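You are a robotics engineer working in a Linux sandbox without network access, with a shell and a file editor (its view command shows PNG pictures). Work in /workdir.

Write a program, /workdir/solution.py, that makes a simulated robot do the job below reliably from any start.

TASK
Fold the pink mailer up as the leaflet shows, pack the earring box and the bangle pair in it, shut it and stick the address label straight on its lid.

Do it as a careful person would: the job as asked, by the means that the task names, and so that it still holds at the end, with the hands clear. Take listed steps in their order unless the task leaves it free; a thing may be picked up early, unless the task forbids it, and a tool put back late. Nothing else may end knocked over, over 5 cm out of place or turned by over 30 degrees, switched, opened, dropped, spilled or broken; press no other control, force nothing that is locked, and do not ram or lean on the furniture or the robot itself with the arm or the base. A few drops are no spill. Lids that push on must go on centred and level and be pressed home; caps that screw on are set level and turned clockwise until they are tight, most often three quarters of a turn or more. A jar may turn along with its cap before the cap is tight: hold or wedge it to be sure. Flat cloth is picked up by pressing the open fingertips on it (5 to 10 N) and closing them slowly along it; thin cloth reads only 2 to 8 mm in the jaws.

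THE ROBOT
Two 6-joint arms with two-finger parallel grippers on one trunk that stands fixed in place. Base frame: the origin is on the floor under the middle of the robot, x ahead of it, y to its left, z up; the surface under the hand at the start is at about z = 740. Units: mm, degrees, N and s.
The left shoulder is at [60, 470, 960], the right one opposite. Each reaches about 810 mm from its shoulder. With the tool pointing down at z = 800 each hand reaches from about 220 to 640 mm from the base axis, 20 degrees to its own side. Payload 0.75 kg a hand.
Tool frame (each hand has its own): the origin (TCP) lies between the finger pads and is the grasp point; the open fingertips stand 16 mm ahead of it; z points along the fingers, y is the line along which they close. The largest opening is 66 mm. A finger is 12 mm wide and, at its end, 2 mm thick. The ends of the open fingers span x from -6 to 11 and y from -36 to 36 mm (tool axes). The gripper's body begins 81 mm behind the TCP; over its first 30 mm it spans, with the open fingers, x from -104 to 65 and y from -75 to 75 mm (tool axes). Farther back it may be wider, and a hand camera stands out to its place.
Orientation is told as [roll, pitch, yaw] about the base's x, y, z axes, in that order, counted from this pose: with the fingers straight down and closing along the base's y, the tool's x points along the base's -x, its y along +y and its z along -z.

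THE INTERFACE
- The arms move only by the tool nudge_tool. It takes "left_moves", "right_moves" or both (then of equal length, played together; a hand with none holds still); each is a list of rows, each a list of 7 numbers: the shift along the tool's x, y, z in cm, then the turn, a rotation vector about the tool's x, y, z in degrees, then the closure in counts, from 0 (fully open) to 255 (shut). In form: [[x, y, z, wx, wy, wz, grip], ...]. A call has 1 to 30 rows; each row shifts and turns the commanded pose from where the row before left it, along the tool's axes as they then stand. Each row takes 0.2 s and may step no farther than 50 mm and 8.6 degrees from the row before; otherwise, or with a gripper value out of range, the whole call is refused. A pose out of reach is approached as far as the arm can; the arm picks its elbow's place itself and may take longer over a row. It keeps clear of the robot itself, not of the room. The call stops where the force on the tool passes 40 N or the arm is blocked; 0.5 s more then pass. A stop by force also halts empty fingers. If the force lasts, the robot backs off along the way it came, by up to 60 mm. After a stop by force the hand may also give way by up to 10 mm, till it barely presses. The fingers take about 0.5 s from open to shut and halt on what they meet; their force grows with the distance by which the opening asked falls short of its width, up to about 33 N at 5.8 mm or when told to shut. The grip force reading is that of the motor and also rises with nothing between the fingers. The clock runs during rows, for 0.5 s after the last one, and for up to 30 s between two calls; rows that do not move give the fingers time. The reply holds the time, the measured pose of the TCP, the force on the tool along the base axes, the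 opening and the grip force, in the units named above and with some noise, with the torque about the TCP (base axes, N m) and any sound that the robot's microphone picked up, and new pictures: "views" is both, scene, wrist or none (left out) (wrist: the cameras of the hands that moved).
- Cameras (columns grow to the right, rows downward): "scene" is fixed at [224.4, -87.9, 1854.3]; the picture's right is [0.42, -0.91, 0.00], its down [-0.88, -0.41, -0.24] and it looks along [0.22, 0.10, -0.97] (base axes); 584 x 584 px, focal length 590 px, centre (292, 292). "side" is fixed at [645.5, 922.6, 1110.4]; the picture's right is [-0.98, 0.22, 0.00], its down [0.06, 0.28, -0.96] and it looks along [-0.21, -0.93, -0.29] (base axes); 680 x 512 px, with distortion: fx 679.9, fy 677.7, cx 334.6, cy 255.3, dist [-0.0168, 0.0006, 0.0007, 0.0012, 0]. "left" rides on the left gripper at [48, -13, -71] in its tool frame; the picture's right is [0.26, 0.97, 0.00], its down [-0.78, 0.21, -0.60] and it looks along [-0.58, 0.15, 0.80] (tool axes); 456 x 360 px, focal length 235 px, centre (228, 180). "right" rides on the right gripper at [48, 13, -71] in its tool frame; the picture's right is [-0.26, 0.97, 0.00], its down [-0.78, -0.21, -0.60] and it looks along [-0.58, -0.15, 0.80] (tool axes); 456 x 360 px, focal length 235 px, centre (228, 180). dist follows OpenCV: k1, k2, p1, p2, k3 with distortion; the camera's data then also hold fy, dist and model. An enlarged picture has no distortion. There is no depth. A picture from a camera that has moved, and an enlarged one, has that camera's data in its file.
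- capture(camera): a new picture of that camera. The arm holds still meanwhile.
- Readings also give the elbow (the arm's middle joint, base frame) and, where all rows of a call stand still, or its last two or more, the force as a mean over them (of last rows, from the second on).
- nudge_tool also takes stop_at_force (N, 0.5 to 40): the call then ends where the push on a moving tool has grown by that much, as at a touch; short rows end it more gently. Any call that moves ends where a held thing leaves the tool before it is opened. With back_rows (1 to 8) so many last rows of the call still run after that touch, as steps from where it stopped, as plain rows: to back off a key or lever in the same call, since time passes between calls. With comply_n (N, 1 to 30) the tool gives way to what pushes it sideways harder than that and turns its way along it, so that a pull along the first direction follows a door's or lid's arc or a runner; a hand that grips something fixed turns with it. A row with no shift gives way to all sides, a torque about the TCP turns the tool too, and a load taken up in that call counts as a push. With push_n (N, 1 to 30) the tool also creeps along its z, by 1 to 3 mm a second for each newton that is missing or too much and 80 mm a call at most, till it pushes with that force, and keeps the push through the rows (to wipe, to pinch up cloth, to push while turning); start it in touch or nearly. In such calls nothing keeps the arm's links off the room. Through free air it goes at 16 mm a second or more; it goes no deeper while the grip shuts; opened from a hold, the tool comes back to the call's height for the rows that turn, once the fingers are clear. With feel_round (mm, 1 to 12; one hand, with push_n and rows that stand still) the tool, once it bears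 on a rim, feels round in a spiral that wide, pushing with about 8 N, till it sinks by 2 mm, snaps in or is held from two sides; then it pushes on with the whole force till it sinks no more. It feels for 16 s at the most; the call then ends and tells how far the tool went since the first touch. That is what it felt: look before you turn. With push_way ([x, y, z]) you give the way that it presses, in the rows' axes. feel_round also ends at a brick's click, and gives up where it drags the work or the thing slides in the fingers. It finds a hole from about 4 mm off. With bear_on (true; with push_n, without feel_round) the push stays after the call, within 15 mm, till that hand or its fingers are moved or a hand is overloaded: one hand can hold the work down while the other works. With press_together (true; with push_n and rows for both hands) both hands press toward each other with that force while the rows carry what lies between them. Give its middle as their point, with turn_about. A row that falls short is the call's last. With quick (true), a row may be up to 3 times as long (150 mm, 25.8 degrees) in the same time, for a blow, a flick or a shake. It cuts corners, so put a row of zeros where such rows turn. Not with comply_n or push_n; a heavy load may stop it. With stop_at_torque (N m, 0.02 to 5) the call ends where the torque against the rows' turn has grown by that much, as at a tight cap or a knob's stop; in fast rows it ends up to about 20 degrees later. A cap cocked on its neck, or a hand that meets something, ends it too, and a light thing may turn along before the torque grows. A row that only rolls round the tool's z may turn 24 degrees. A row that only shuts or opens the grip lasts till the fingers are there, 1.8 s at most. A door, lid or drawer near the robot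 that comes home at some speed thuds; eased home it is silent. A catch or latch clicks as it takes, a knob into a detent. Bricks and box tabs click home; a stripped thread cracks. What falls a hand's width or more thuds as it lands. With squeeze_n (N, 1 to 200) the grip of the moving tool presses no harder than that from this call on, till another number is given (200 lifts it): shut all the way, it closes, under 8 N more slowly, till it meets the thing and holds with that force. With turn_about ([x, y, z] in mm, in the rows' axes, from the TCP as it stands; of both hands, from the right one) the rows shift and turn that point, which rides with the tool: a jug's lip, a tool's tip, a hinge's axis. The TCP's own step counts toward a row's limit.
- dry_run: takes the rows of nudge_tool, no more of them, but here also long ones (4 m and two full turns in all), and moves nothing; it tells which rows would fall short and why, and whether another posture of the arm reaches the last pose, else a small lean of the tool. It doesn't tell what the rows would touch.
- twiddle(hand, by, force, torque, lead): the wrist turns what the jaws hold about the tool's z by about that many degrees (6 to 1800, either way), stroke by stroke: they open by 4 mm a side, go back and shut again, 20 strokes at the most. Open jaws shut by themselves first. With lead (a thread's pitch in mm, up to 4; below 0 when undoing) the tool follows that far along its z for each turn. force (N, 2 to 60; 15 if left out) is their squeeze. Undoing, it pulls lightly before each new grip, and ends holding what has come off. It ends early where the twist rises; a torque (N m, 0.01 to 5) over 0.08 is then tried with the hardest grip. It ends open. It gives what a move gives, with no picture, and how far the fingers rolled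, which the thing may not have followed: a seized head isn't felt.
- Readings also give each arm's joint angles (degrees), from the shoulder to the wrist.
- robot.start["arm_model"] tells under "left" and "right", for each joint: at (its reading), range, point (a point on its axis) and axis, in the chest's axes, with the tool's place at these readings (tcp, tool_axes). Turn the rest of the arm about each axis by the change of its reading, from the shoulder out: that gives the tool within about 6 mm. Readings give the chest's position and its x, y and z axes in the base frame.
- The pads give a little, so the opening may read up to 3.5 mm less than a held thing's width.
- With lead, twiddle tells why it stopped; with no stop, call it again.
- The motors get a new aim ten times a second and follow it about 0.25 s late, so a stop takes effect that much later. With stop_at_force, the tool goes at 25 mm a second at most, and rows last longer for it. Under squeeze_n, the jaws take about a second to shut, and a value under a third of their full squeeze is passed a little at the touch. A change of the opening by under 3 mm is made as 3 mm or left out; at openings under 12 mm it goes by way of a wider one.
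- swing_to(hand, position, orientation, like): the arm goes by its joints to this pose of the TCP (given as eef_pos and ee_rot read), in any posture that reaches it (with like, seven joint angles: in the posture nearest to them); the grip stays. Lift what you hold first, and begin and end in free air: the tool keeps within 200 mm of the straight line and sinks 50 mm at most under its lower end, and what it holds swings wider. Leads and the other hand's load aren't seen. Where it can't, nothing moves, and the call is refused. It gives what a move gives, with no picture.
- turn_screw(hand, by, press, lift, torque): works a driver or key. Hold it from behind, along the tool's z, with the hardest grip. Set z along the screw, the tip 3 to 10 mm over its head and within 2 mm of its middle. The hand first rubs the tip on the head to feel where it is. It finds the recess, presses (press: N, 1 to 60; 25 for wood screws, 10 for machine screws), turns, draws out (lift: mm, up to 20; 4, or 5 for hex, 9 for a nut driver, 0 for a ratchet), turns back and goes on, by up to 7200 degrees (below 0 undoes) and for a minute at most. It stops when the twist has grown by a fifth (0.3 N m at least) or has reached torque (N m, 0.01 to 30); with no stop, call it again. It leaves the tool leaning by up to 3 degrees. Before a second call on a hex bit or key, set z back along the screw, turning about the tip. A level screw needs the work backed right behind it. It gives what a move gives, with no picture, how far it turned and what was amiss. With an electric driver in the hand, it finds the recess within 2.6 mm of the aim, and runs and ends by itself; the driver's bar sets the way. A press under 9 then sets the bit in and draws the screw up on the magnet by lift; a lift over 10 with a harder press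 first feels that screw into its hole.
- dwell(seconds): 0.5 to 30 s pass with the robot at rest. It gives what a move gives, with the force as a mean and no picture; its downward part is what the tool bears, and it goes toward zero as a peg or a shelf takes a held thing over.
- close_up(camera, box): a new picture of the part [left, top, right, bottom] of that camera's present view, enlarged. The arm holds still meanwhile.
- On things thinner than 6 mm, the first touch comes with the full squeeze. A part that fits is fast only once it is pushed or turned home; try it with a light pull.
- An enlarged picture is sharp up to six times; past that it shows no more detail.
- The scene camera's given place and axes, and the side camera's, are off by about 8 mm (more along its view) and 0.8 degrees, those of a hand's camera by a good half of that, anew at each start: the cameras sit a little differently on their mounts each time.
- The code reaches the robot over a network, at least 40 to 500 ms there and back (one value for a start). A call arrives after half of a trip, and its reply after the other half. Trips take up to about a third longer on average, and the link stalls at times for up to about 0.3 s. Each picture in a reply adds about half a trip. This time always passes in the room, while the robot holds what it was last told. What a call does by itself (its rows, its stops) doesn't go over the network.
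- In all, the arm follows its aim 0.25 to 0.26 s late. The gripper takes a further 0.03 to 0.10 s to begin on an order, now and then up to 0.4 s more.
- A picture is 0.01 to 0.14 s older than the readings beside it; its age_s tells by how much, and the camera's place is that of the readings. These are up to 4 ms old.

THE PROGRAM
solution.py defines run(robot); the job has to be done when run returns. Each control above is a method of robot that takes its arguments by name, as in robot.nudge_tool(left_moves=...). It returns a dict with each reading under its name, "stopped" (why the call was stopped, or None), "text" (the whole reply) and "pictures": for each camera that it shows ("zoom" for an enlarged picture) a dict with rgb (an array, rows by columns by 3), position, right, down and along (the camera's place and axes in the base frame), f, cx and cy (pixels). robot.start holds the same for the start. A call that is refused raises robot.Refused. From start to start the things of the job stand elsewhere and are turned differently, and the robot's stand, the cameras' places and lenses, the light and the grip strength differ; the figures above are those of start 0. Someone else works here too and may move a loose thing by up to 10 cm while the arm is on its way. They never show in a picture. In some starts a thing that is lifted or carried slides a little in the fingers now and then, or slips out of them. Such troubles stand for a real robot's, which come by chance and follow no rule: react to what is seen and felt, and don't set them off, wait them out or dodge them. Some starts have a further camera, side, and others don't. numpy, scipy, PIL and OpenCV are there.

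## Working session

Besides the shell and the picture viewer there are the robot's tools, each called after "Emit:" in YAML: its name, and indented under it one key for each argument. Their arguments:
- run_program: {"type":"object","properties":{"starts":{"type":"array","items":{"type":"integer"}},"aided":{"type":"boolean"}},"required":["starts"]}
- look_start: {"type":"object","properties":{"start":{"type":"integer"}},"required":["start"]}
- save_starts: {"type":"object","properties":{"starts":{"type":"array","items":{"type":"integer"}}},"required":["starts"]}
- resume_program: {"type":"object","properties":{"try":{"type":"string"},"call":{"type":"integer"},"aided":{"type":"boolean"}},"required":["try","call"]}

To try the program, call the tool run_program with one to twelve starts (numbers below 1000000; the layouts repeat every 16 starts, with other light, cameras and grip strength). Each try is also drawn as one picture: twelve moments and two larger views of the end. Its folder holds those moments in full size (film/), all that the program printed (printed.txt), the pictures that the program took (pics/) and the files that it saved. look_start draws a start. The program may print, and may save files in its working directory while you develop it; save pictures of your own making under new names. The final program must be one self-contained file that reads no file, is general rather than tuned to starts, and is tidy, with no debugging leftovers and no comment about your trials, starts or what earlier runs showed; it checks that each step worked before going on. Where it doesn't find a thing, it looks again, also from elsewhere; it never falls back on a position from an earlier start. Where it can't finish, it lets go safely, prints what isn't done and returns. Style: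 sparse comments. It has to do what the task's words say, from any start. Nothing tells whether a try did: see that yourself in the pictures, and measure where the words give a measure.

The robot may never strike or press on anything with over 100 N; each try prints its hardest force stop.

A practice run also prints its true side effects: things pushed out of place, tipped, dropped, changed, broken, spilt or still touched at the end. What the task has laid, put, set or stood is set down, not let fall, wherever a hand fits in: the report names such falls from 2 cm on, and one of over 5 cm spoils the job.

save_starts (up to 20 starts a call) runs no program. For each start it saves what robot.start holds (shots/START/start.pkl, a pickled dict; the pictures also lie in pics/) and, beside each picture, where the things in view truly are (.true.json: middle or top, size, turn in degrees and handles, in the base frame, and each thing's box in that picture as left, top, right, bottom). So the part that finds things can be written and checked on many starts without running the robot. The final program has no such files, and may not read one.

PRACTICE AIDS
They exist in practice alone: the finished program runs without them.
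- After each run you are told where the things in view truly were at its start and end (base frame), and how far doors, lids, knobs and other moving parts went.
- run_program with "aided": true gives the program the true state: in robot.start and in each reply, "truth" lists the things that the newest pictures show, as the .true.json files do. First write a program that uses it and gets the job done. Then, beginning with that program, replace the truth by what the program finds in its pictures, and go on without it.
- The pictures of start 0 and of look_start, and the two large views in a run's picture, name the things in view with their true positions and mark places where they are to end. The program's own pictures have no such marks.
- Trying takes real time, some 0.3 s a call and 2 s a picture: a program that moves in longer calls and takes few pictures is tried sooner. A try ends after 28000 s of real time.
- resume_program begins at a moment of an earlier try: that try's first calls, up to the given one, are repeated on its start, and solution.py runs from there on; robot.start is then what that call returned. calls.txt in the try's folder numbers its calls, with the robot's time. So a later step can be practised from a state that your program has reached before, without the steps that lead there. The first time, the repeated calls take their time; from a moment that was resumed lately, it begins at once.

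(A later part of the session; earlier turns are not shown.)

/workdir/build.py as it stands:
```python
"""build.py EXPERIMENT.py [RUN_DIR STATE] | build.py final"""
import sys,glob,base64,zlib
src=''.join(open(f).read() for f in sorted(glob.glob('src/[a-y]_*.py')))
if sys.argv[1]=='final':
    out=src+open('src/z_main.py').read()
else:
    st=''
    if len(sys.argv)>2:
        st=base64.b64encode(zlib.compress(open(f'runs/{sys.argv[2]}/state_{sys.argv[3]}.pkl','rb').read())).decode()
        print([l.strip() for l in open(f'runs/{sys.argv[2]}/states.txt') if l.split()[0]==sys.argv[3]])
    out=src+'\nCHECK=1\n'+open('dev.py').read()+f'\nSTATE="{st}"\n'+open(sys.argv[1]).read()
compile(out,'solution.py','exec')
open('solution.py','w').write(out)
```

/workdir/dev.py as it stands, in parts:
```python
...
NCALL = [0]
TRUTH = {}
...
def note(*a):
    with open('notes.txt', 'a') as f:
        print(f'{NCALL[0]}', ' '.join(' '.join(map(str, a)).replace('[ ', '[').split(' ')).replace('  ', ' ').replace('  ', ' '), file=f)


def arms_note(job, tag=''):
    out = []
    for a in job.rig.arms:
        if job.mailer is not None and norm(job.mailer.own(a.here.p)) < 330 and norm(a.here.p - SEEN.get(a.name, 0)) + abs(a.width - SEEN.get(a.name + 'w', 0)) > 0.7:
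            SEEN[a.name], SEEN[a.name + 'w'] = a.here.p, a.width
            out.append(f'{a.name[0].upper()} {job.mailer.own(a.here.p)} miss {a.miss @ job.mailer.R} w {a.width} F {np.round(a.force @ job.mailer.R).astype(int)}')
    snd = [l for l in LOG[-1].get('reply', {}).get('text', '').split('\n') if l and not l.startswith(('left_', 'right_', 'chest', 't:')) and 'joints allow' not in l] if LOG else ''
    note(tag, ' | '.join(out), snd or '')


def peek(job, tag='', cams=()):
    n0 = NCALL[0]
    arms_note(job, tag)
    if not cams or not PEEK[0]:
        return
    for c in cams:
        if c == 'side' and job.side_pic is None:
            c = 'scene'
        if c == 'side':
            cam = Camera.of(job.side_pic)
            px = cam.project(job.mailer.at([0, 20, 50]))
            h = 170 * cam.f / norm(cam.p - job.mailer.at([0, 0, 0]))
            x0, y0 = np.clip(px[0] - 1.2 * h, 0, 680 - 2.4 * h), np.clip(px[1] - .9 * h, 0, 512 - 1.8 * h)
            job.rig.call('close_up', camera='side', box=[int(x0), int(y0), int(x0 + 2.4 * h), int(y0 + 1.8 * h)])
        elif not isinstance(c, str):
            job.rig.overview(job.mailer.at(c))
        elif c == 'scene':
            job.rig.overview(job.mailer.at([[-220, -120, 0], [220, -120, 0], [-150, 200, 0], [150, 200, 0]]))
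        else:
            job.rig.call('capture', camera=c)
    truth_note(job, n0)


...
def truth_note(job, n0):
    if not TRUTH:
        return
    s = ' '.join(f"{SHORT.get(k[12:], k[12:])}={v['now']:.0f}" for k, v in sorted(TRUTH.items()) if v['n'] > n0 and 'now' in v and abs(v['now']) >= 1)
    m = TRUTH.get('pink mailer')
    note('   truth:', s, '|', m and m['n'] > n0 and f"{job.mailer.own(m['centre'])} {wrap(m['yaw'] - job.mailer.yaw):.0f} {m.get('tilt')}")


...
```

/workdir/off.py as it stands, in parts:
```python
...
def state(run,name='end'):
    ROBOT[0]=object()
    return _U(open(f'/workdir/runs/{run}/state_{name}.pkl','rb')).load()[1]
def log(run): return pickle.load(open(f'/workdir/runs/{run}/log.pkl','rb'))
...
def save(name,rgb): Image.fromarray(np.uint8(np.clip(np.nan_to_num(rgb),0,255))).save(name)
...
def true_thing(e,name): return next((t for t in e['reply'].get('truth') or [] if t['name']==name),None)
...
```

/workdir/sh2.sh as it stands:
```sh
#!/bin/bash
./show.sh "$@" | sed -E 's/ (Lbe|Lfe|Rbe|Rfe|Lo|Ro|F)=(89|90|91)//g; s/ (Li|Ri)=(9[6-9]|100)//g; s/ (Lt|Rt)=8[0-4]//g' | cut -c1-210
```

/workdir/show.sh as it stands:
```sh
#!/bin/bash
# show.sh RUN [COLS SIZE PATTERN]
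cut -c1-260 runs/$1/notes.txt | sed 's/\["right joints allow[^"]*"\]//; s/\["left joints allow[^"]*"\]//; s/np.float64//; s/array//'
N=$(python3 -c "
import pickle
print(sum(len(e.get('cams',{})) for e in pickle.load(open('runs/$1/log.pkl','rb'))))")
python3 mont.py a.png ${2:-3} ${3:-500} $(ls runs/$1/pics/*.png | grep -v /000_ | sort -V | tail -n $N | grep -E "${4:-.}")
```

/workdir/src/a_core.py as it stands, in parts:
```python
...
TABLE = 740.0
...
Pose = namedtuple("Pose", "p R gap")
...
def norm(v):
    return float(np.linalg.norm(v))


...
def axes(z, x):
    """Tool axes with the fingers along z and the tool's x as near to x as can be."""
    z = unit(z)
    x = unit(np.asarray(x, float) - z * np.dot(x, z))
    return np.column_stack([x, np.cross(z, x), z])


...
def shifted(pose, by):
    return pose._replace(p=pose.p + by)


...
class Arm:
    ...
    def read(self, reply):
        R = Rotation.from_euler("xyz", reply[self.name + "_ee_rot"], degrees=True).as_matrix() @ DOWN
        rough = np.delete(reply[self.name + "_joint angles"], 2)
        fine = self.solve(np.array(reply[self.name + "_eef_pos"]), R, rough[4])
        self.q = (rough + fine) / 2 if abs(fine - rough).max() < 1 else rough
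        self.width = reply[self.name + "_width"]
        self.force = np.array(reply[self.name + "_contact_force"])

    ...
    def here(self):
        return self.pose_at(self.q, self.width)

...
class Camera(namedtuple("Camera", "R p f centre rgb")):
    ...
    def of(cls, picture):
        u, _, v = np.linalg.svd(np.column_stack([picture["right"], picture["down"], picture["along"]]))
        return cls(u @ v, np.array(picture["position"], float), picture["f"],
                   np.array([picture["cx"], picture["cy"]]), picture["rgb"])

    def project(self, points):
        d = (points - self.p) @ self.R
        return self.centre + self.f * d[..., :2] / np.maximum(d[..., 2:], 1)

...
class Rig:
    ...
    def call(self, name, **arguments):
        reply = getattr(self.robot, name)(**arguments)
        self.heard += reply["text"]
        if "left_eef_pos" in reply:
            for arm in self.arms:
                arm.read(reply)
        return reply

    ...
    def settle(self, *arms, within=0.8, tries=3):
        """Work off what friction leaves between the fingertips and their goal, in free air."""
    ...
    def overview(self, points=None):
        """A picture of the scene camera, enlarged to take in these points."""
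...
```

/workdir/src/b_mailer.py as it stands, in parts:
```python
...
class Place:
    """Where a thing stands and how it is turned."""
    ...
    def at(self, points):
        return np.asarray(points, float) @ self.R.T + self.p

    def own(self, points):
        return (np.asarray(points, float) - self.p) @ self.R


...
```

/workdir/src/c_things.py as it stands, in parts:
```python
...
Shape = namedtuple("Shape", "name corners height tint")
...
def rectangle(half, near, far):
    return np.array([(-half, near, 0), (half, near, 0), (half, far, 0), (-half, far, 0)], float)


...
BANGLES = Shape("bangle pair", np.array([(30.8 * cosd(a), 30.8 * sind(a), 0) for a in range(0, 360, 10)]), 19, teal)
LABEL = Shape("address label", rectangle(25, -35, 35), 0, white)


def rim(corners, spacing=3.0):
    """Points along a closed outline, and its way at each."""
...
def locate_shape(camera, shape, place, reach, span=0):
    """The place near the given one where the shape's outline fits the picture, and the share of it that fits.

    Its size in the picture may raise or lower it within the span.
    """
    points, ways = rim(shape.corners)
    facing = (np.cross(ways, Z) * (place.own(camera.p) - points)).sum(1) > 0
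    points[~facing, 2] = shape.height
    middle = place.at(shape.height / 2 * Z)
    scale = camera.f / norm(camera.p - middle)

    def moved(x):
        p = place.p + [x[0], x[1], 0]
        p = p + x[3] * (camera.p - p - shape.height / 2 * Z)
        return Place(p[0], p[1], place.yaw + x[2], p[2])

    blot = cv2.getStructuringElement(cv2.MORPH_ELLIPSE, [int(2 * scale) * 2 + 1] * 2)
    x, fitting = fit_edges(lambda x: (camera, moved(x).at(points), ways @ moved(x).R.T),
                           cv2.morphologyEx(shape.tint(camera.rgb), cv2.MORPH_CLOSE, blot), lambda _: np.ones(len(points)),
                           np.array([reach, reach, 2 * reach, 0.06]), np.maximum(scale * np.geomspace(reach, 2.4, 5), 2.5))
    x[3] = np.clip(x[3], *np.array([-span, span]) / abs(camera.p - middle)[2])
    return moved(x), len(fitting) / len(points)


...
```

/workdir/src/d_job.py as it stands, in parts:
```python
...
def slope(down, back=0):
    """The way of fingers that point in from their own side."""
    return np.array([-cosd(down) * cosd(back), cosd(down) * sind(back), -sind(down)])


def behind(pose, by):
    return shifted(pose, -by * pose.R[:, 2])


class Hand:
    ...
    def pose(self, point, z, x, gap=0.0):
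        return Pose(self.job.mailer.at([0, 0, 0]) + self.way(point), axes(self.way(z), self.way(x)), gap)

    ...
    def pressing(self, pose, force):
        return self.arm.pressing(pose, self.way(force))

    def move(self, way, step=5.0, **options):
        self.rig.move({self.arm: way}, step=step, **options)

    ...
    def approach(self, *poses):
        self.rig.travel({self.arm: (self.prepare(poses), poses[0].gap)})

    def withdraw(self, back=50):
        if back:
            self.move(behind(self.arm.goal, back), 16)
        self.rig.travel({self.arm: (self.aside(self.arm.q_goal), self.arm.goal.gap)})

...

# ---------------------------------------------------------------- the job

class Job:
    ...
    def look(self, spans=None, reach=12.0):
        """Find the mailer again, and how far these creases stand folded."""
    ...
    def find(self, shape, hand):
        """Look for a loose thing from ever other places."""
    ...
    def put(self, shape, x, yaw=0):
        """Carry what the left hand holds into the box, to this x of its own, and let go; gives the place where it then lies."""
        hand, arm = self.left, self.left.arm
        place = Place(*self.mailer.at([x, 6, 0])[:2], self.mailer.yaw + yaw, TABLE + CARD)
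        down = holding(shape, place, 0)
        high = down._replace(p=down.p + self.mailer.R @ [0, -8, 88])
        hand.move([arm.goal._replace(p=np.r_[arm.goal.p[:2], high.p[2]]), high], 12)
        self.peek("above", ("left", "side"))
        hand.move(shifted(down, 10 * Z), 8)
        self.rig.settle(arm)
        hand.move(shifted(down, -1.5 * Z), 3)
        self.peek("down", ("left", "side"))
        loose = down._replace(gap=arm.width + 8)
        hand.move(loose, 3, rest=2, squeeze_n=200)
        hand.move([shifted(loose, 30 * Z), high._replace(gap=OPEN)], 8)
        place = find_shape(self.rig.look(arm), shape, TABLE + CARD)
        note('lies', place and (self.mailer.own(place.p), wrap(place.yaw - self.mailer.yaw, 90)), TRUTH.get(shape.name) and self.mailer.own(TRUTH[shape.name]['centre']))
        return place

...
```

View /workdir/a.png

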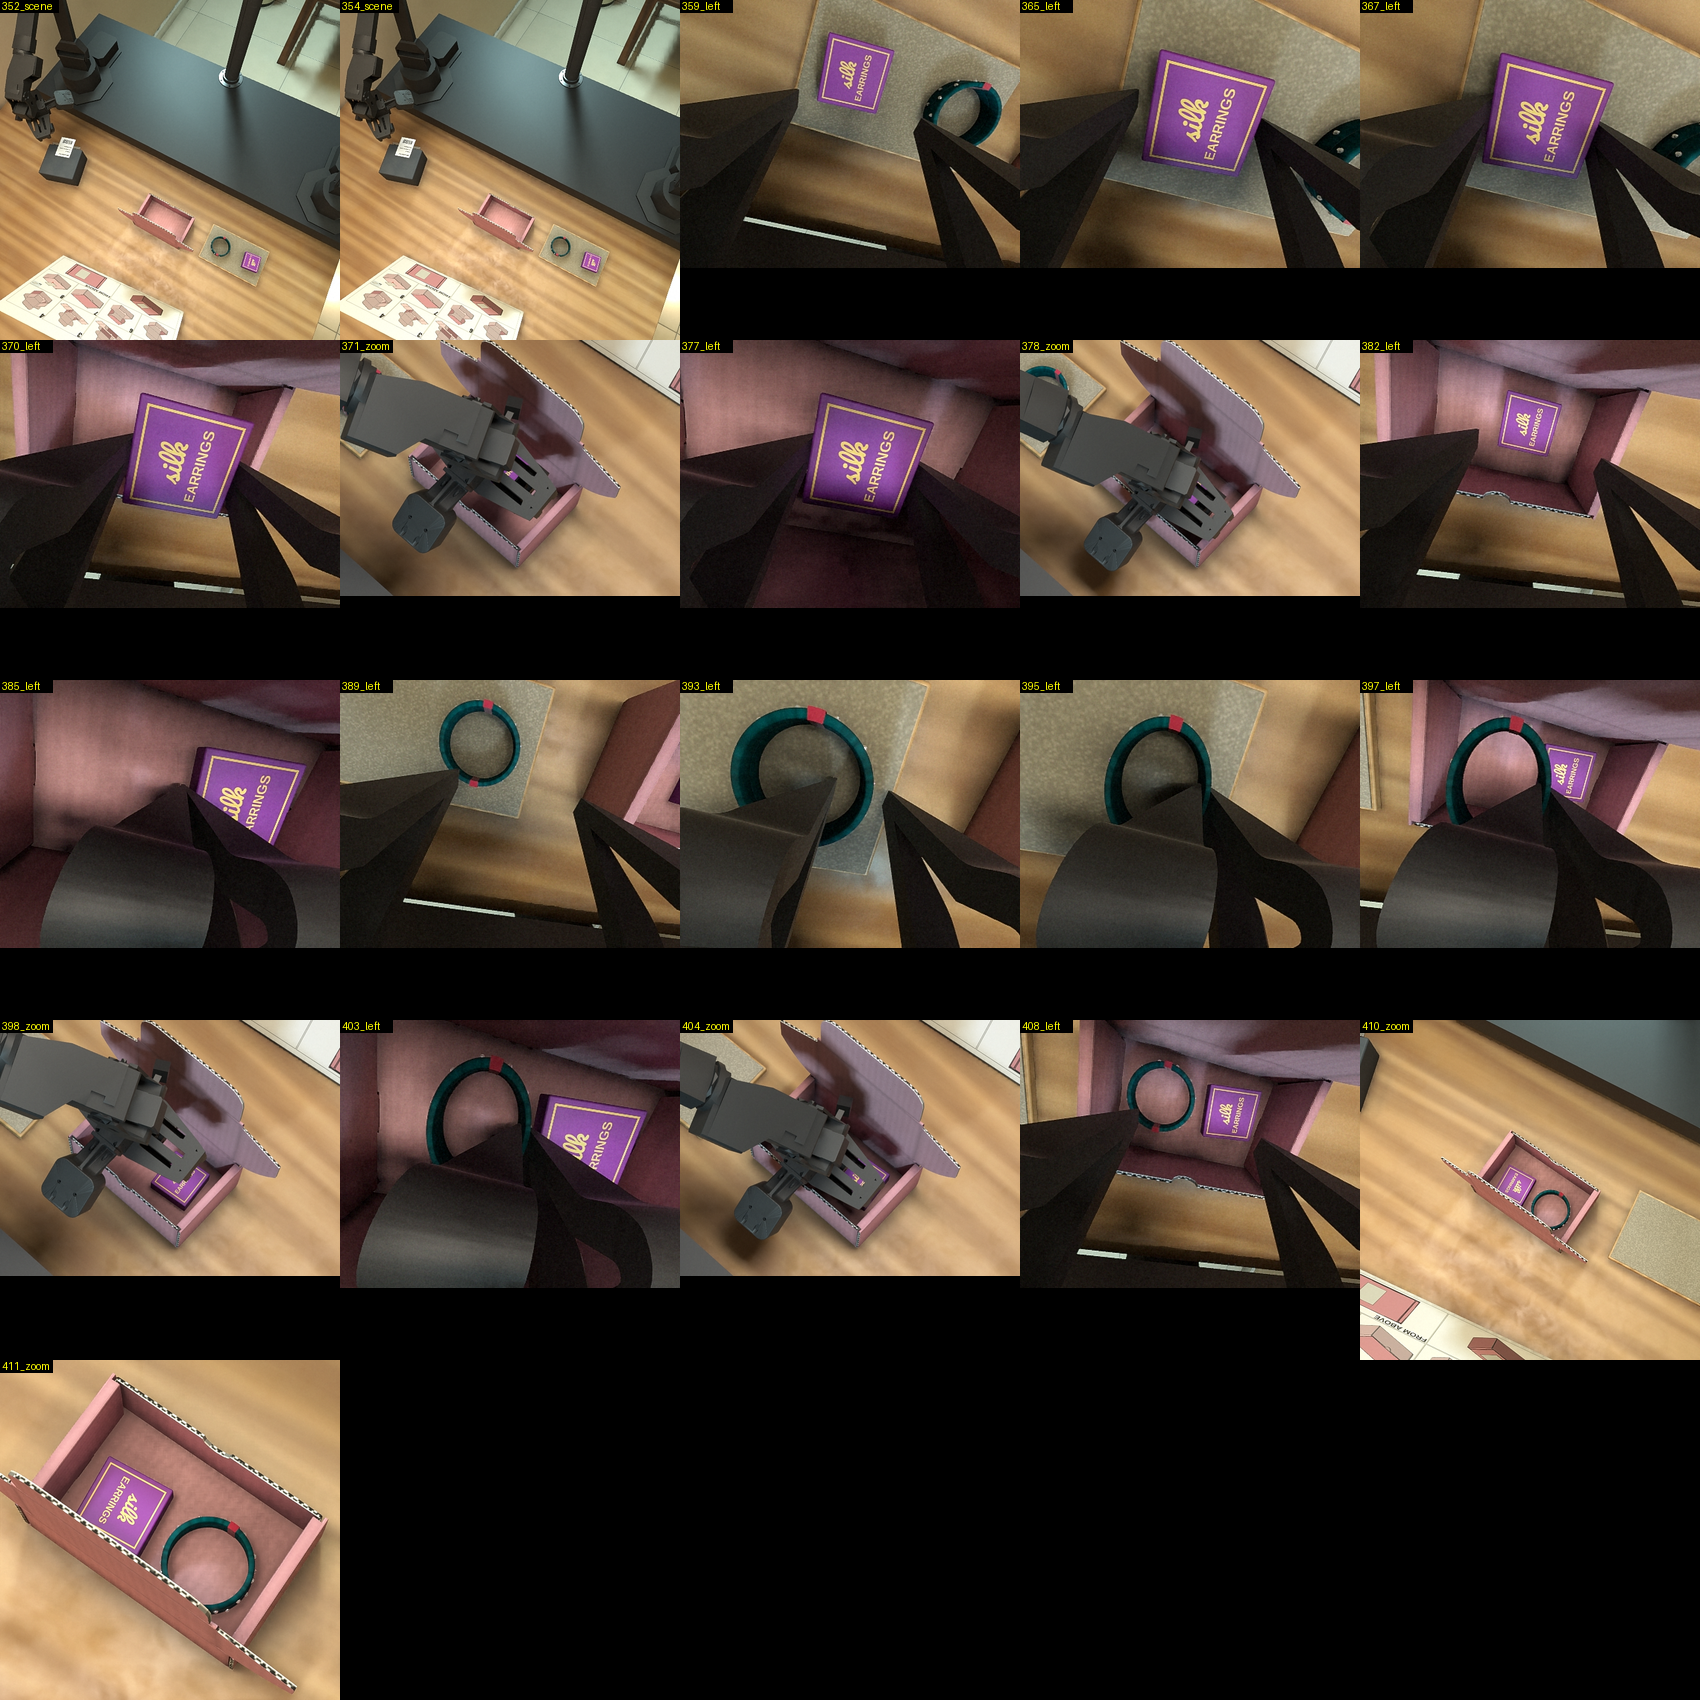

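```bash
cd /workdir; python3 - <<'E'
from off import *
for e in log('043_start4'):
    if e.get('cams') and e['n']>340:
        print(e['n'],[(k[:6],t['centre'],t['yaw']) for k in ('pink mailer','earring box','bangle pair') for t in [true_thing(e,k)] if t])
m=state('039_start4','right').mailer; print(m.x,m.y,m.yaw)
E
```

```text
341 [('pink m', [363.0, 37.0, 741.0], -90.0), ('earrin', [371.0, 4.0, 752.0], 5.0), ('bangle', [344.0, 234.0, 761.0], 1.0)]
343 [('pink m', [363.0, 37.0, 741.0], -90.0), ('earrin', [371.0, 4.0, 752.0], 5.0), ('bangle', [345.0, 234.0, 763.0], 0.0)]
345 [('pink m', [363.0, 37.0, 741.0], -90.0), ('earrin', [371.0, 4.0, 752.0], 5.0), ('bangle', [363.0, 67.0, 846.0], -1.0)]
346 [('pink m', [363.0, 37.0, 741.0], -90.0), ('earrin', [371.0, 4.0, 752.0], 5.0), ('bangle', [363.0, 67.0, 846.0], -1.0)]
350 [('pink m', [363.0, 37.0, 741.0], -90.0), ('earrin', [371.0, 4.0, 752.0], 5.0), ('bangle', [370.0, 65.0, 756.0], -2.0)]
351 [('pink m', [363.0, 37.0, 741.0], -90.0), ('earrin', [371.0, 4.0, 752.0], 5.0), ('bangle', [370.0, 65.0, 756.0], -2.0)]
355 [('pink m', [364.0, 31.0, 741.0], -90.0), ('earrin', [372.0, -4.0, 752.0], 7.0), ('bangle', [371.0, 65.0, 753.0], 0.0)]
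357 [('pink m', [374.0, 40.0, 741.0], -96.0), ('earrin', [379.0, 4.0, 752.0], 0.0), ('bangle', [385.0, 73.0, 753.0], -7.0)]
358 [('pink m', [374.0, 40.0, 741.0], -96.0), ('earrin', [379.0, 4.0, 752.0], 0.0), ('bangle', [385.0, 73.0, 753.0], -7.0)]
366.24759385968787 30.96805814634743 -91.07528288989192
```

```bash
cd /workdir; python3 - <<'E'
s=open('src/d_job.py').read()
s=s.replace('''        loose = down._replace(gap=arm.width + 8)
''','''        loose = Pose(down.p - 4 * (shape is BANGLES) * down.R[:, 1] * np.sign(down.R[:, 1] @ place.R[:, 0]), down.R, max(arm.width + 8, 13))
''')
s+='''
    def take_label(self):
        hand, arm = self.right, self.right.arm
        place = self.places[LABEL.name]
        over = lambda: shifted(behind(pinching(place, 26), 45), 65 * Z)
        hand.approach(over(), pinching(place, 0), pinching(Place(self.mailer.x, self.mailer.y, self.mailer.yaw, TABLE + 80), 0))
        self.rig.settle(arm)
        seen, share = locate_shape(self.rig.look(arm), LABEL, place, 8, 6)
        note('label', place.p, place.yaw, seen.p, seen.yaw, share, TRUTH.get(LABEL.name), arm.q)
        place = seen
        hand.move(behind(pinching(place, 26), 40), 10)
        self.rig.settle(arm)
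        hand.move(pinching(place, 26), 5)
        self.rig.settle(arm)
        self.peek("round", ("right", place))
        hand.move(pinching(place, 0), 3, rest=3)
        self.peek("pinched", ("right", place))
        self.mark("pinched")
        hand.move(shifted(pinching(place, 0), place.R @ [0, -12, 3]), 2)
        self.peek("pulled", ("right", place))
        hand.move(shifted(pinching(place, 0), place.R @ [0, -30, 25]), 3)
        self.peek("up", ("right", place))
'''
s=s.replace('''# ---------------------------------------------------------------- the job
''','''def pinching(label, gap):
    """The grip from the right on the label's near corner."""
    return Pose(label.at([12, -26, 0]), label.R @ axes(slope(10, 12), -Y), gap)


# ---------------------------------------------------------------- the job
''')
open('src/d_job.py','w').write(s)
s=open('dev.py').read()
s=s.replace('''        elif not isinstance(c, str):
''','''        elif isinstance(c, Place):
            job.rig.overview(c.at([[-70, -70, 0], [70, 70, 0], [70, -70, 0], [-70, 70, 0]]))
            if job.side_pic is not None:
                cam = Camera.of(job.side_pic); px = cam.project(c.p); h = max(70 * cam.f / norm(cam.p - c.p), 45)
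                x0, y0 = np.clip(px[0] - 1.2 * h, 0, 680 - 2.4 * h), np.clip(px[1] - .9 * h, 0, 512 - 1.8 * h)
                job.rig.call('close_up', camera='side', box=[int(x0), int(y0), int(x0 + 2.4 * h), int(y0 + 1.8 * h)])
        elif not isinstance(c, str):
''').replace("if c == 'side' and job.side_pic is None:","if isinstance(c, str) and c == 'side' and job.side_pic is None:").replace("        if c == 'side':\n","        if isinstance(c, str) and c == 'side':\n")
s=s.replace('''    note('   truth:', s, '|',''','''    l = TRUTH.get('address label')
    if l and l['n'] > n0 and job.mailer.folds['lid'] > 45:
        s += f" LABEL {l['centre']} {job.mailer.own(l['centre'])} yaw {l['yaw']} tilt {l.get('tilt')} z {l.get('foot_top_z')} size {l['size']}"
    note('   truth:', s, '|',''').replace("norm(job.mailer.own(a.here.p)) < 330","norm(job.mailer.own(a.here.p)) < 530")
open('dev.py','w').write(s)
E
cat > x/e29.py <<'E'
def experiment(job):
    L,R=job.hands; job.places={}
    job.places[LABEL.name]=job.find(LABEL,R)
    job.take_label()
    lid=Place(*job.mailer.at([22,0,0])[:2],job.mailer.yaw,TABLE+66)
    R.move(shifted(pinching(lid,0),50*Z),12); job.peek('above',('right',lid)); job.mark('above')
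E
python3 build.py x/e29.py 041_start4 end
```

```text
['end 368']
```

Emit:
resume_program:
  try: "041_start4"
  call: 368
  aided: true

```text
start 4: the program ran to its end; ended at 839 s after 34 calls; force stops 0; side effects: order label is still touched; picture: runs/044_start4/film.png
truly, at the start (base frame, mm): pink mailer middle [250.0, -43.0, 741.0], turned -66.0 degrees; earring box middle [342.0, 339.0, 760.0], turned 7.0 degrees; pink mailer inside top [254.0, -41.0, 743.0], turned -66.0 degrees; bangle pair middle [344.0, 234.0, 761.0], turned 1.0 degrees; address label middle [310.0, -379.0, 815.0], turned -73.0 degrees; pink mailer right back ear middle [367.0, -103.0, 741.0], turned to 0.0 degrees (shut 90.0, open 0.0); pink mailer right outer wall middle [297.0, -148.0, 741.0], turned to -0.0 degrees (shut 90.0, open 0.0); pink mailer right wall top middle [312.0, -180.0, 741.0], turned to -0.0 degrees (shut 90.0, open 0.0); pink mailer right inner wall middle [326.0, -211.0, 741.0], turned to -0.0 degrees (shut 90.0, open 0.0); pink mailer back wall middle [326.0, -9.0, 741.0], turned to -0.0 degrees (shut 90.0, open 0.0); pink mailer right lid wing middle [439.0, -62.0, 741.0], turned to 0.0 degrees (shut 90.0, open 0.0); pink mailer right front ear middle [218.0, -170.0, 741.0], turned to -0.0 degrees (shut 90.0, open 0.0); pink mailer lid middle [400.0, 24.0, 741.0], turned to -0.0 degrees (shut 90.0, open 0.0); pink mailer front wall middle [175.0, -77.0, 741.0], turned to 0.0 degrees (shut 90.0, open 0.0); pink mailer left back ear middle [283.0, 84.0, 741.0], turned to 0.0 degrees (shut 90.0, open 0.0); pink mailer left outer wall middle [203.0, 62.0, 741.0], turned to -0.0 degrees (shut 90.0, open 0.0)
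truly, at the end (base frame, mm): pink mailer middle [363.0, 37.0, 741.0], turned -91.0 degrees; earring box middle [342.0, 339.0, 760.0], turned 7.0 degrees; pink mailer inside top [367.0, 37.0, 743.0], turned -91.0 degrees; bangle pair middle [344.0, 234.0, 761.0], turned 1.0 degrees; address label middle [360.0, 13.0, 850.0], turned -92.0 degrees; pink mailer right wall top middle [362.0, -43.0, 805.0], turned to 81.4 degrees (shut 90.0, open 0.0); pink mailer lid middle [364.0, 37.0, 802.0], turned to 91.5 degrees (shut 90.0, open 0.0); pink mailer right lid wing middle [363.0, -34.0, 779.0], turned to 94.1 degrees (shut 90.0, open 0.0); pink mailer right front ear middle [332.0, -43.0, 772.0], turned to 89.5 degrees (shut 90.0, open 0.0); pink mailer right inner wall middle [362.0, -40.0, 775.0], turned to 97.9 degrees (shut 90.0, open 0.0); pink mailer right outer wall middle [362.0, -47.0, 773.0], turned to 89.6 degrees (shut 90.0, open 0.0); pink mailer tuck flap middle [314.0, 38.0, 772.0], turned to 88.1 degrees (shut 90.0, open 0.0); pink mailer front wall middle [311.0, 38.0, 773.0], turned to 89.3 degrees (shut 90.0, open 0.0); pink mailer back wall middle [414.0, 36.0, 773.0], turned to 91.1 degrees (shut 90.0, open 0.0); pink mailer left wall top middle [365.0, 117.0, 805.0], turned to 80.3 degrees (shut 90.0, open 0.0); pink mailer left lid wing middle [366.0, 107.0, 779.0], turned to 94.2 degrees (shut 90.0, open 0.0)
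truly, parts that move: pink mailer right back ear turns from 90 (shut) to 0 (open) degrees: 0 at the start, 0 to 0 on the way, 0 at the end; pink mailer right outer wall turns from 90 (shut) to 0 (open) degrees: -0 at the start, -0 to 90 on the way, 89.6 at the end; pink mailer right wall top turns from 90 (shut) to 0 (open) degrees: -0 at the start, -0 to 81.4 on the way, 81.4 at the end; pink mailer right inner wall turns from 90 (shut) to 0 (open) degrees: -0 at the start, -0 to 98 on the way, 97.9 at the end; pink mailer back wall turns from 90 (shut) to 0 (open) degrees: -0 at the start, -0 to 91.2 on the way, 91.1 at the end; pink mailer right lid wing turns from 90 (shut) to 0 (open) degrees: 0 at the start, 0 to 94.1 on the way, 94.1 at the end; pink mailer right front ear turns from 90 (shut) to 0 (open) degrees: -0 at the start, -0 to 89.5 on the way, 89.5 at the end; pink mailer lid turns from 90 (shut) to 0 (open) degrees: -0 at the start, -1 to 91.5 on the way, 91.5 at the end
```

```bash
cd /workdir; ./sh2.sh 044_start4 4 420
```

```text
376 label [307. -381.3 815. ] -74.20217414730618 [308.7 -381.7 820.3] -73.41663639577722 0.5897435897435898 {'name': 'address label', 'centre': [310.0, -379.0, 815.0], 'size': [50.0, 70.0, 0.0], 'yaw': -73.0, '
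382 round L [-409.1 53.6 206.8] miss [-0.4 -1.5 1. ] w 66.0 F [0 1 0] | R [433.3 -63.5 80. ] miss [-0.4 0.4 -0.3] w 25.7 F [0 -1 1] 
385  truth: Lw=94 lid=92 Rw=94 LABEL [310.0, -379.0, 815.0] [411.3 -41.9 75. ] yaw -73.0 tilt 0 z [815.0, 816.0] size [50.0, 70.0, 0.0] | [-6.3 -3.6 1. ] 1 0
386 pinched R [434.2 -62.7 79.5] miss [0.5 1.2 -0.8] w 0.0 F [-1 -3 0] 
389  truth: Lw=94 lid=92 Rw=94 LABEL [310.0, -379.0, 817.0] [411.3 -41.9 77. ] yaw -73.0 tilt 1 z [815.0, 819.0] size [50.0, 70.0, 0.0] | [-6.3 -3.6 1. ] 1 0
390 pulled R [437.3 -75.4 83.8] miss [-0.3 -0.1 0.5] w 0.0 F [1 1 -2] 
393  truth: Lw=94 lid=92 Rw=94 LABEL [298.0, -382.0, 819.0] [414.7 -53.7 79. ] yaw -73.0 tilt 9 z [815.0, 824.0] size [50.0, 70.0, 0.0] | [-6.3 -3.6 1. ] 1 0
394 up R [444.2 -91.1 106.1] miss [0.9 1.2 0.8] w 0.0 F [0 1 -3] 
397  truth: Lw=94 lid=92 Rw=94 LABEL [282.0, -389.0, 839.0] [422.3 -69.5 99. ] yaw -73.0 tilt 14 z [831.0, 847.0] size [50.0, 70.0, 0.0] | [-6.3 -3.6 1. ] 1 0
399 above R [35.3 -27.1 118.2] miss [1.3 -1.1 2.2] w 0.0 F [1 -2 2] 
402  truth: B=91 Lw=94 lid=92 Rw=94 tuck=88 LABEL [360.0, 13.0, 850.0] [17.8 -5.8 110. ] yaw -92.0 tilt 14 z [842.0, 859.0] size [50.0, 70.0, 0.0] | [-6.3 -3.6 1. ] 1 0
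```

View /workdir/a.png

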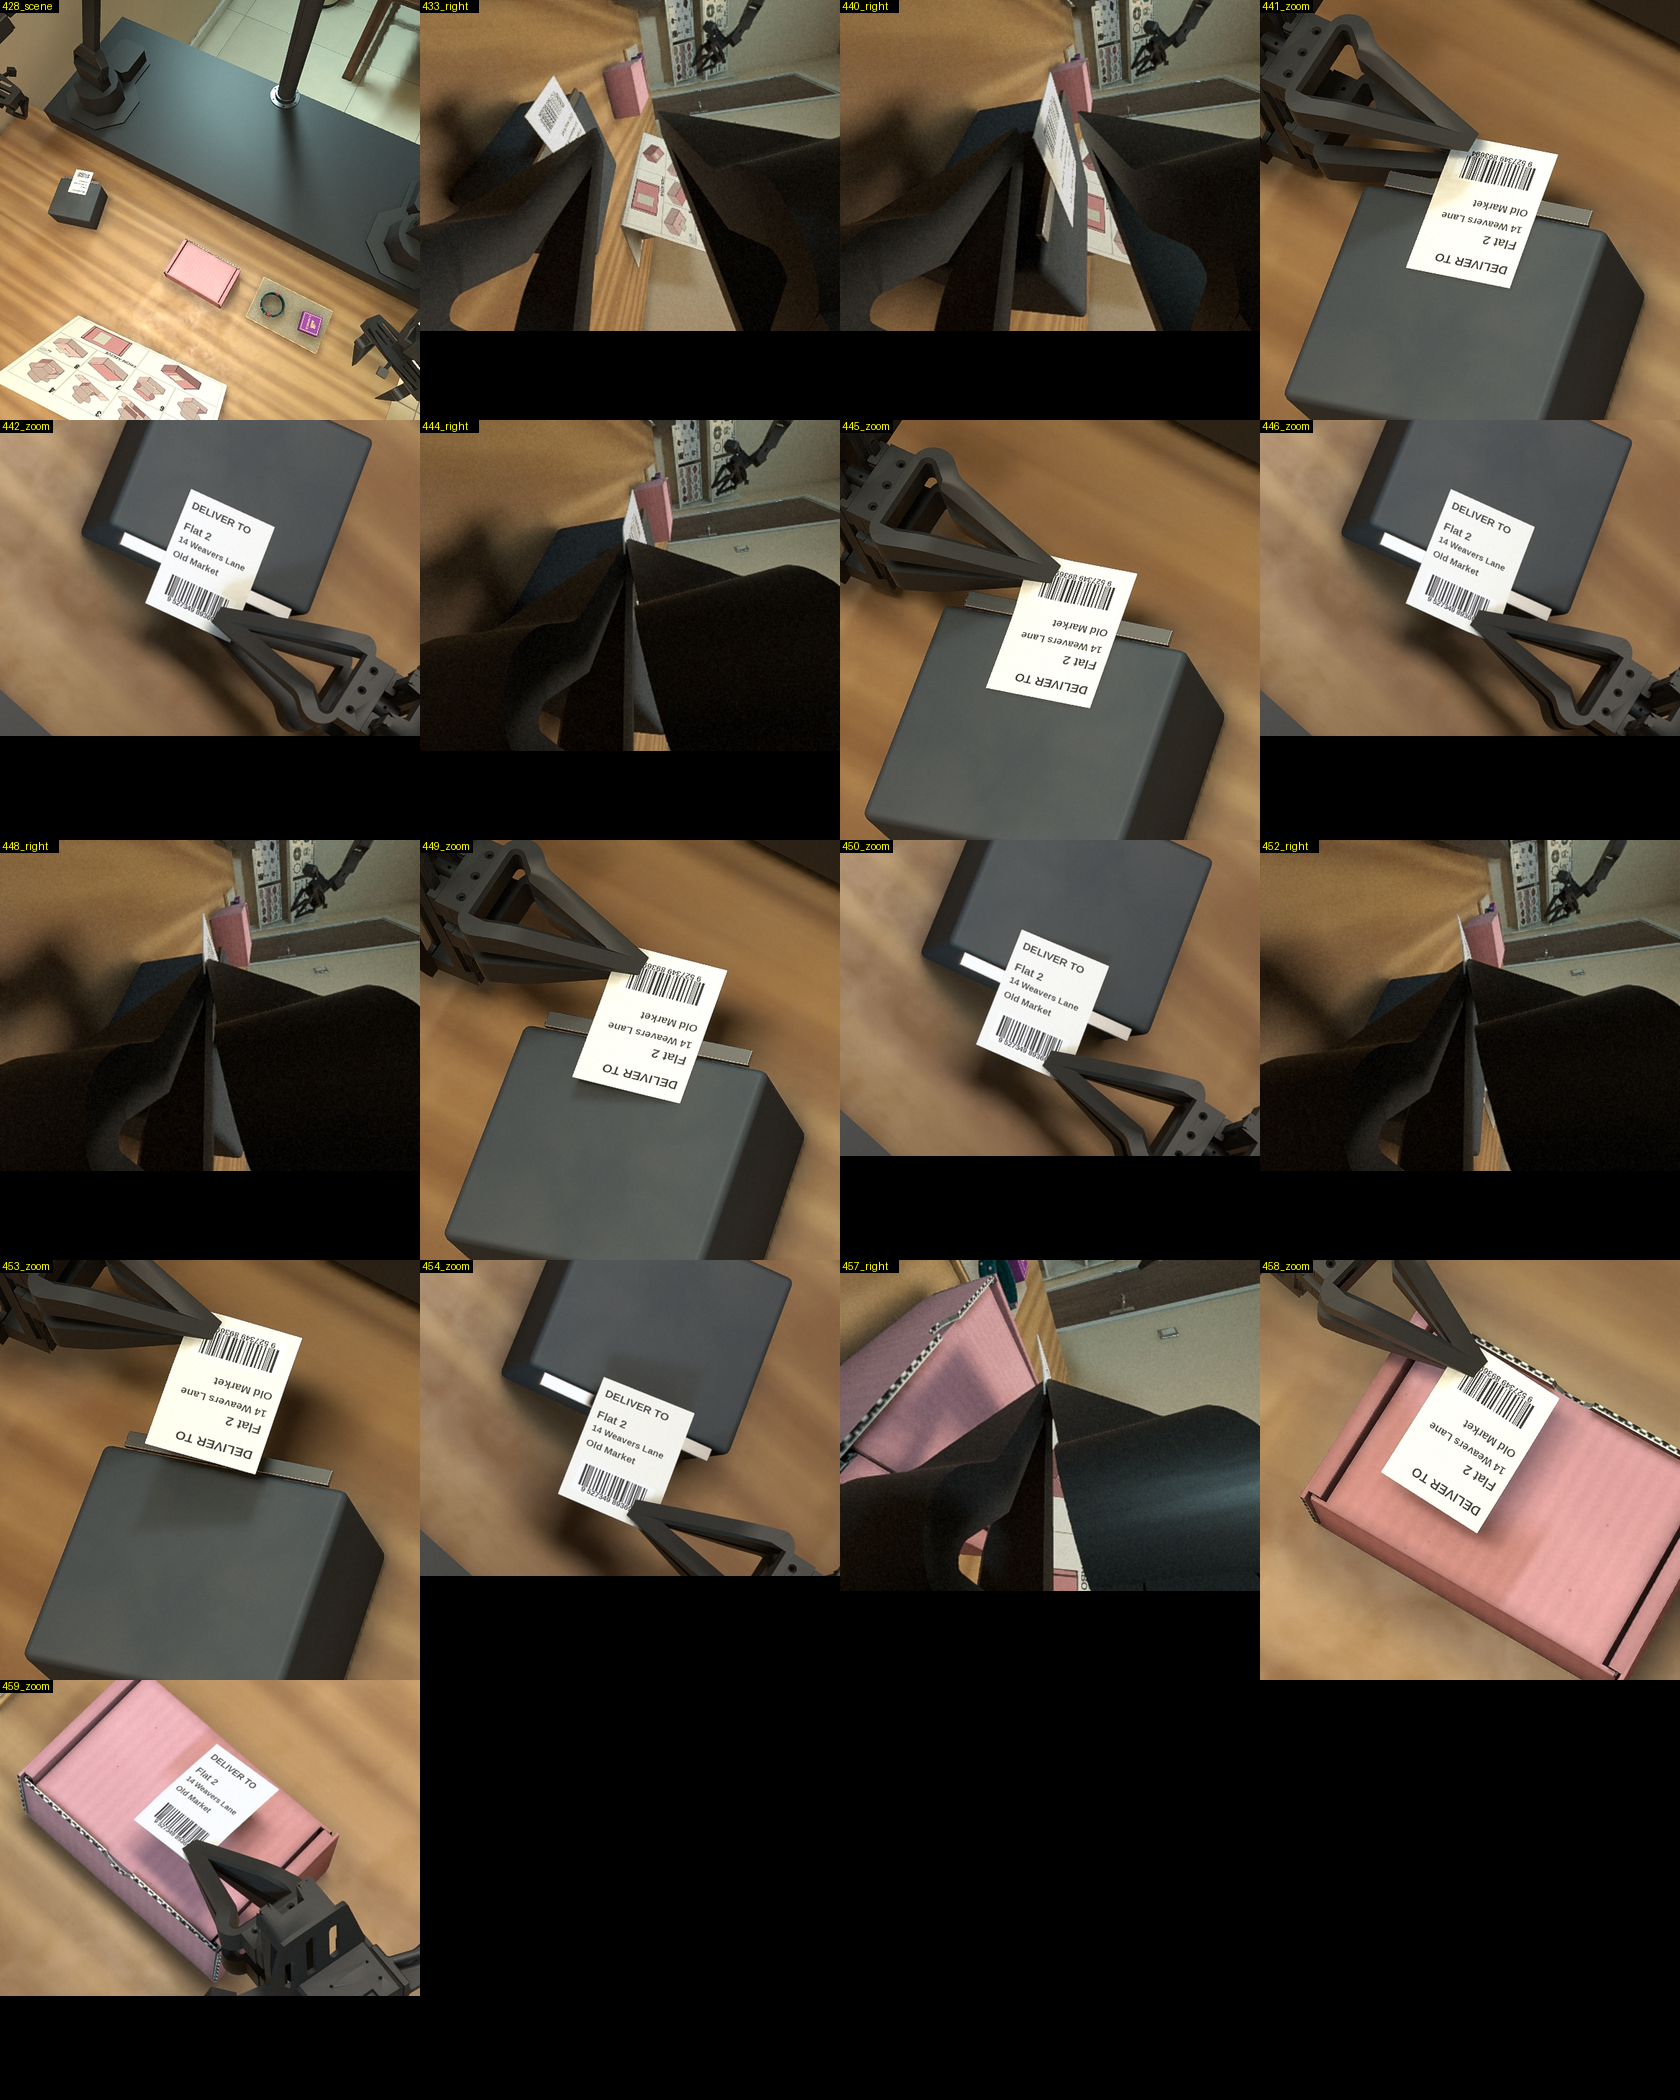

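```bash
cd /workdir; python3 - <<'E'
from PIL import Image
im=Image.open('runs/044_start4/film.png'); print(im.size)
w,h=im.size
im.crop((0,int(h*0.55),w,h)).save('a.png')
E
```

```text
(1280, 1000)
```

View /workdir/a.png

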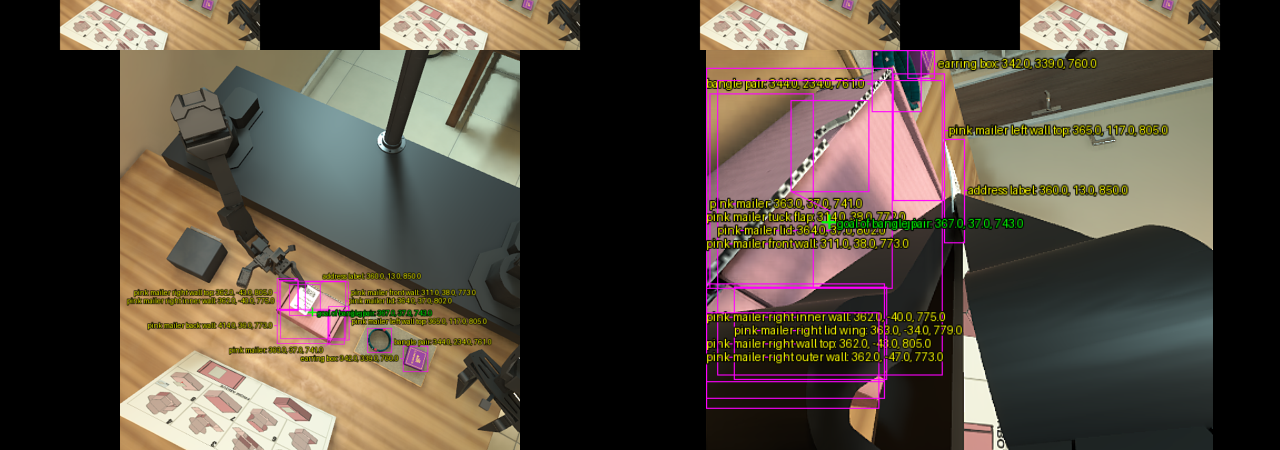

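```bash
cd /workdir; python3 - <<'E'
s=open('src/c_things.py').read()
s=s.replace("points[~facing, 2] = shape.height","points[~facing, 2] += shape.height")
s=s.replace('''LABEL = Shape("address label", rectangle(25, -35, 35), 0, white)
''','''LABEL = Shape("address label", rectangle(25, -35, 35), 0, white)
PINCH = np.array([12, -26, 0])
HELD_LABEL = LABEL._replace(corners=LABEL.corners + np.outer((LABEL.corners - PINCH) @ [0.172, -0.135, 0], Z))
''')
open('src/c_things.py','w').write(s)
s=open('src/d_job.py').read()
s=s.replace("label.at([12, -26, 0])","label.at(PINCH)")
s+='''
    def close_look(self, shape, place, reach):
        return locate_shape(self.rig.overview(place.at(2 * rectangle(35, -35, 35))), shape, place, reach)

    def on_lid(self, z):
        """The label's place on the lid, at this height over the table."""
        return Place(*self.mailer.at([22, 0, 0])[:2], self.mailer.yaw, TABLE + z)

    def dab(self, x, y, gap, force):
        tips = self.left.pose([-22 - x, y, 65], slope(85), Y, gap)
        return [shifted(tips, 8 * Z), tips, self.left.pressing(tips, -force * Z)]

    def stick_label(self):
        hand, arm = self.right, self.right.arm
        aim = goal = self.on_lid(96)
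        for _ in range(3):
            hand.move(pinching(aim, 0), 12)
            self.rig.settle(arm)
            seen, share = self.close_look(HELD_LABEL, goal, 10)
            note('held', goal.own(seen.p), seen.yaw - goal.yaw, share); truth_note(self, NCALL[0] - 1)
            if norm(seen.p - goal.p) < 2.5 and abs(seen.yaw - goal.yaw) < 1:
                break
            aim = Place(*(aim.p + goal.p - seen.p)[:2], aim.yaw + goal.yaw - seen.yaw, aim.z)
        low = shifted(pinching(aim, 0), -13 * Z)
        above, *touch = self.dab(-4, 20, 0, 6)
        self.left.approach(shifted(above, 70 * Z))
        self.rig.move({arm: low, self.left.arm: shifted(above, 12 * Z)}, step=10)
        self.peek("low", ("right", goal))
        self.left.move(touch, 3, rest=3)
        self.peek("tacked", ("right", goal))
        self.mark("tacked")
        loose = shifted(low._replace(gap=14), 6 * Z)
        hand.move(loose, 3, rest=2)
        self.peek("open", ("right", goal))
        hand.move(behind(loose, 25), 2)
        self.peek("out", ("right", goal))
        hand.withdraw(30)
        for gap in (0, 36):
            for y in (28, 14, 0, -14, -28):
                self.left.move([self.left.arm.goal._replace(p=self.left.arm.here.p + 8 * Z)] + self.dab(0, y, gap, 8), 5, rest=1)
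        self.left.withdraw(60)
        seen, share = self.close_look(LABEL, self.on_lid(64), 10)
        note('stuck', self.on_lid(64).own(seen.p), seen.yaw - goal.yaw, share)
        self.peek("end", (goal,))
'''
open('src/d_job.py','w').write(s)
E
cat > x/e30.py <<'E'
def experiment(job):
    job.stick_label()
E
python3 build.py x/e30.py 044_start4 above
```

```text
['above 402']
```

Emit:
resume_program:
  try: "044_start4"
  call: 402
  aided: true

```text
start 4: the program ran to its end; ended at 917 s after 42 calls; force stops 0; side effects: none; picture: runs/045_start4/film.png
truly, at the start (base frame, mm): pink mailer middle [250.0, -43.0, 741.0], turned -66.0 degrees; earring box middle [342.0, 339.0, 760.0], turned 7.0 degrees; pink mailer inside top [254.0, -41.0, 743.0], turned -66.0 degrees; bangle pair middle [344.0, 234.0, 761.0], turned 1.0 degrees; address label middle [310.0, -379.0, 815.0], turned -73.0 degrees; pink mailer right back ear middle [367.0, -103.0, 741.0], turned to 0.0 degrees (shut 90.0, open 0.0); pink mailer right outer wall middle [297.0, -148.0, 741.0], turned to -0.0 degrees (shut 90.0, open 0.0); pink mailer right wall top middle [312.0, -180.0, 741.0], turned to -0.0 degrees (shut 90.0, open 0.0); pink mailer right inner wall middle [326.0, -211.0, 741.0], turned to -0.0 degrees (shut 90.0, open 0.0); pink mailer back wall middle [326.0, -9.0, 741.0], turned to -0.0 degrees (shut 90.0, open 0.0); pink mailer right lid wing middle [439.0, -62.0, 741.0], turned to 0.0 degrees (shut 90.0, open 0.0); pink mailer right front ear middle [218.0, -170.0, 741.0], turned to -0.0 degrees (shut 90.0, open 0.0); pink mailer lid middle [400.0, 24.0, 741.0], turned to -0.0 degrees (shut 90.0, open 0.0); pink mailer front wall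 middle [175.0, -77.0, 741.0], turned to 0.0 degrees (shut 90.0, open 0.0); pink mailer left back ear middle [283.0, 84.0, 741.0], turned to 0.0 degrees (shut 90.0, open 0.0); pink mailer left outer wall middle [203.0, 62.0, 741.0], turned to -0.0 degrees (shut 90.0, open 0.0)
truly, at the end (base frame, mm): pink mailer middle [357.0, 47.0, 741.0], turned -91.0 degrees; earring box middle [342.0, 339.0, 760.0], turned 7.0 degrees; bangle pair middle [344.0, 234.0, 761.0], turned 1.0 degrees; address label middle [353.0, 23.0, 804.0], turned -92.0 degrees; order board middle [343.0, 284.0, 745.0], turned 1.0 degrees; pink mailer left wall top middle [359.0, 128.0, 805.0], turned to 80.3 degrees (shut 90.0, open 0.0); pink mailer left front ear middle [330.0, 128.0, 772.0], turned to 89.5 degrees (shut 90.0, open 0.0); pink mailer left outer wall middle [359.0, 131.0, 773.0], turned to 89.6 degrees (shut 90.0, open 0.0); pink mailer left inner wall middle [359.0, 124.0, 775.0], turned to 98.9 degrees (shut 90.0, open 0.0); pink mailer left lid wing middle [360.0, 118.0, 779.0], turned to 94.2 degrees (shut 90.0, open 0.0); pink mailer lid middle [357.0, 47.0, 802.0], turned to 91.5 degrees (shut 90.0, open 0.0); pink mailer front wall middle [305.0, 49.0, 773.0], turned to 89.2 degrees (shut 90.0, open 0.0); pink mailer tuck flap middle [308.0, 49.0, 772.0], turned to 88.1 degrees (shut 90.0, open 0.0); pink mailer back wall middle [408.0, 46.0, 773.0], turned to 91.2 degrees (shut 90.0, open 0.0)
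truly, parts that move: pink mailer right back ear turns from 90 (shut) to 0 (open) degrees: 0 at the start, 0 to 0 on the way, 0 at the end; pink mailer right outer wall turns from 90 (shut) to 0 (open) degrees: -0 at the start, -0 to 89.6 on the way, 89.6 at the end; pink mailer right wall top turns from 90 (shut) to 0 (open) degrees: -0 at the start, -0 to 81.7 on the way, 81.7 at the end; pink mailer right inner wall turns from 90 (shut) to 0 (open) degrees: -0 at the start, -0 to 97.9 on the way, 97.6 at the end; pink mailer back wall turns from 90 (shut) to 0 (open) degrees: -0 at the start, -0 to 91.2 on the way, 91.2 at the end; pink mailer right lid wing turns from 90 (shut) to 0 (open) degrees: 0 at the start, 0 to 94.1 on the way, 94 at the end; pink mailer right front ear turns from 90 (shut) to 0 (open) degrees: -0 at the start, -0 to 90 on the way, 90 at the end; pink mailer lid turns from 90 (shut) to 0 (open) degrees: -0 at the start, -0 to 91.5 on the way, 91.5 at the end
```

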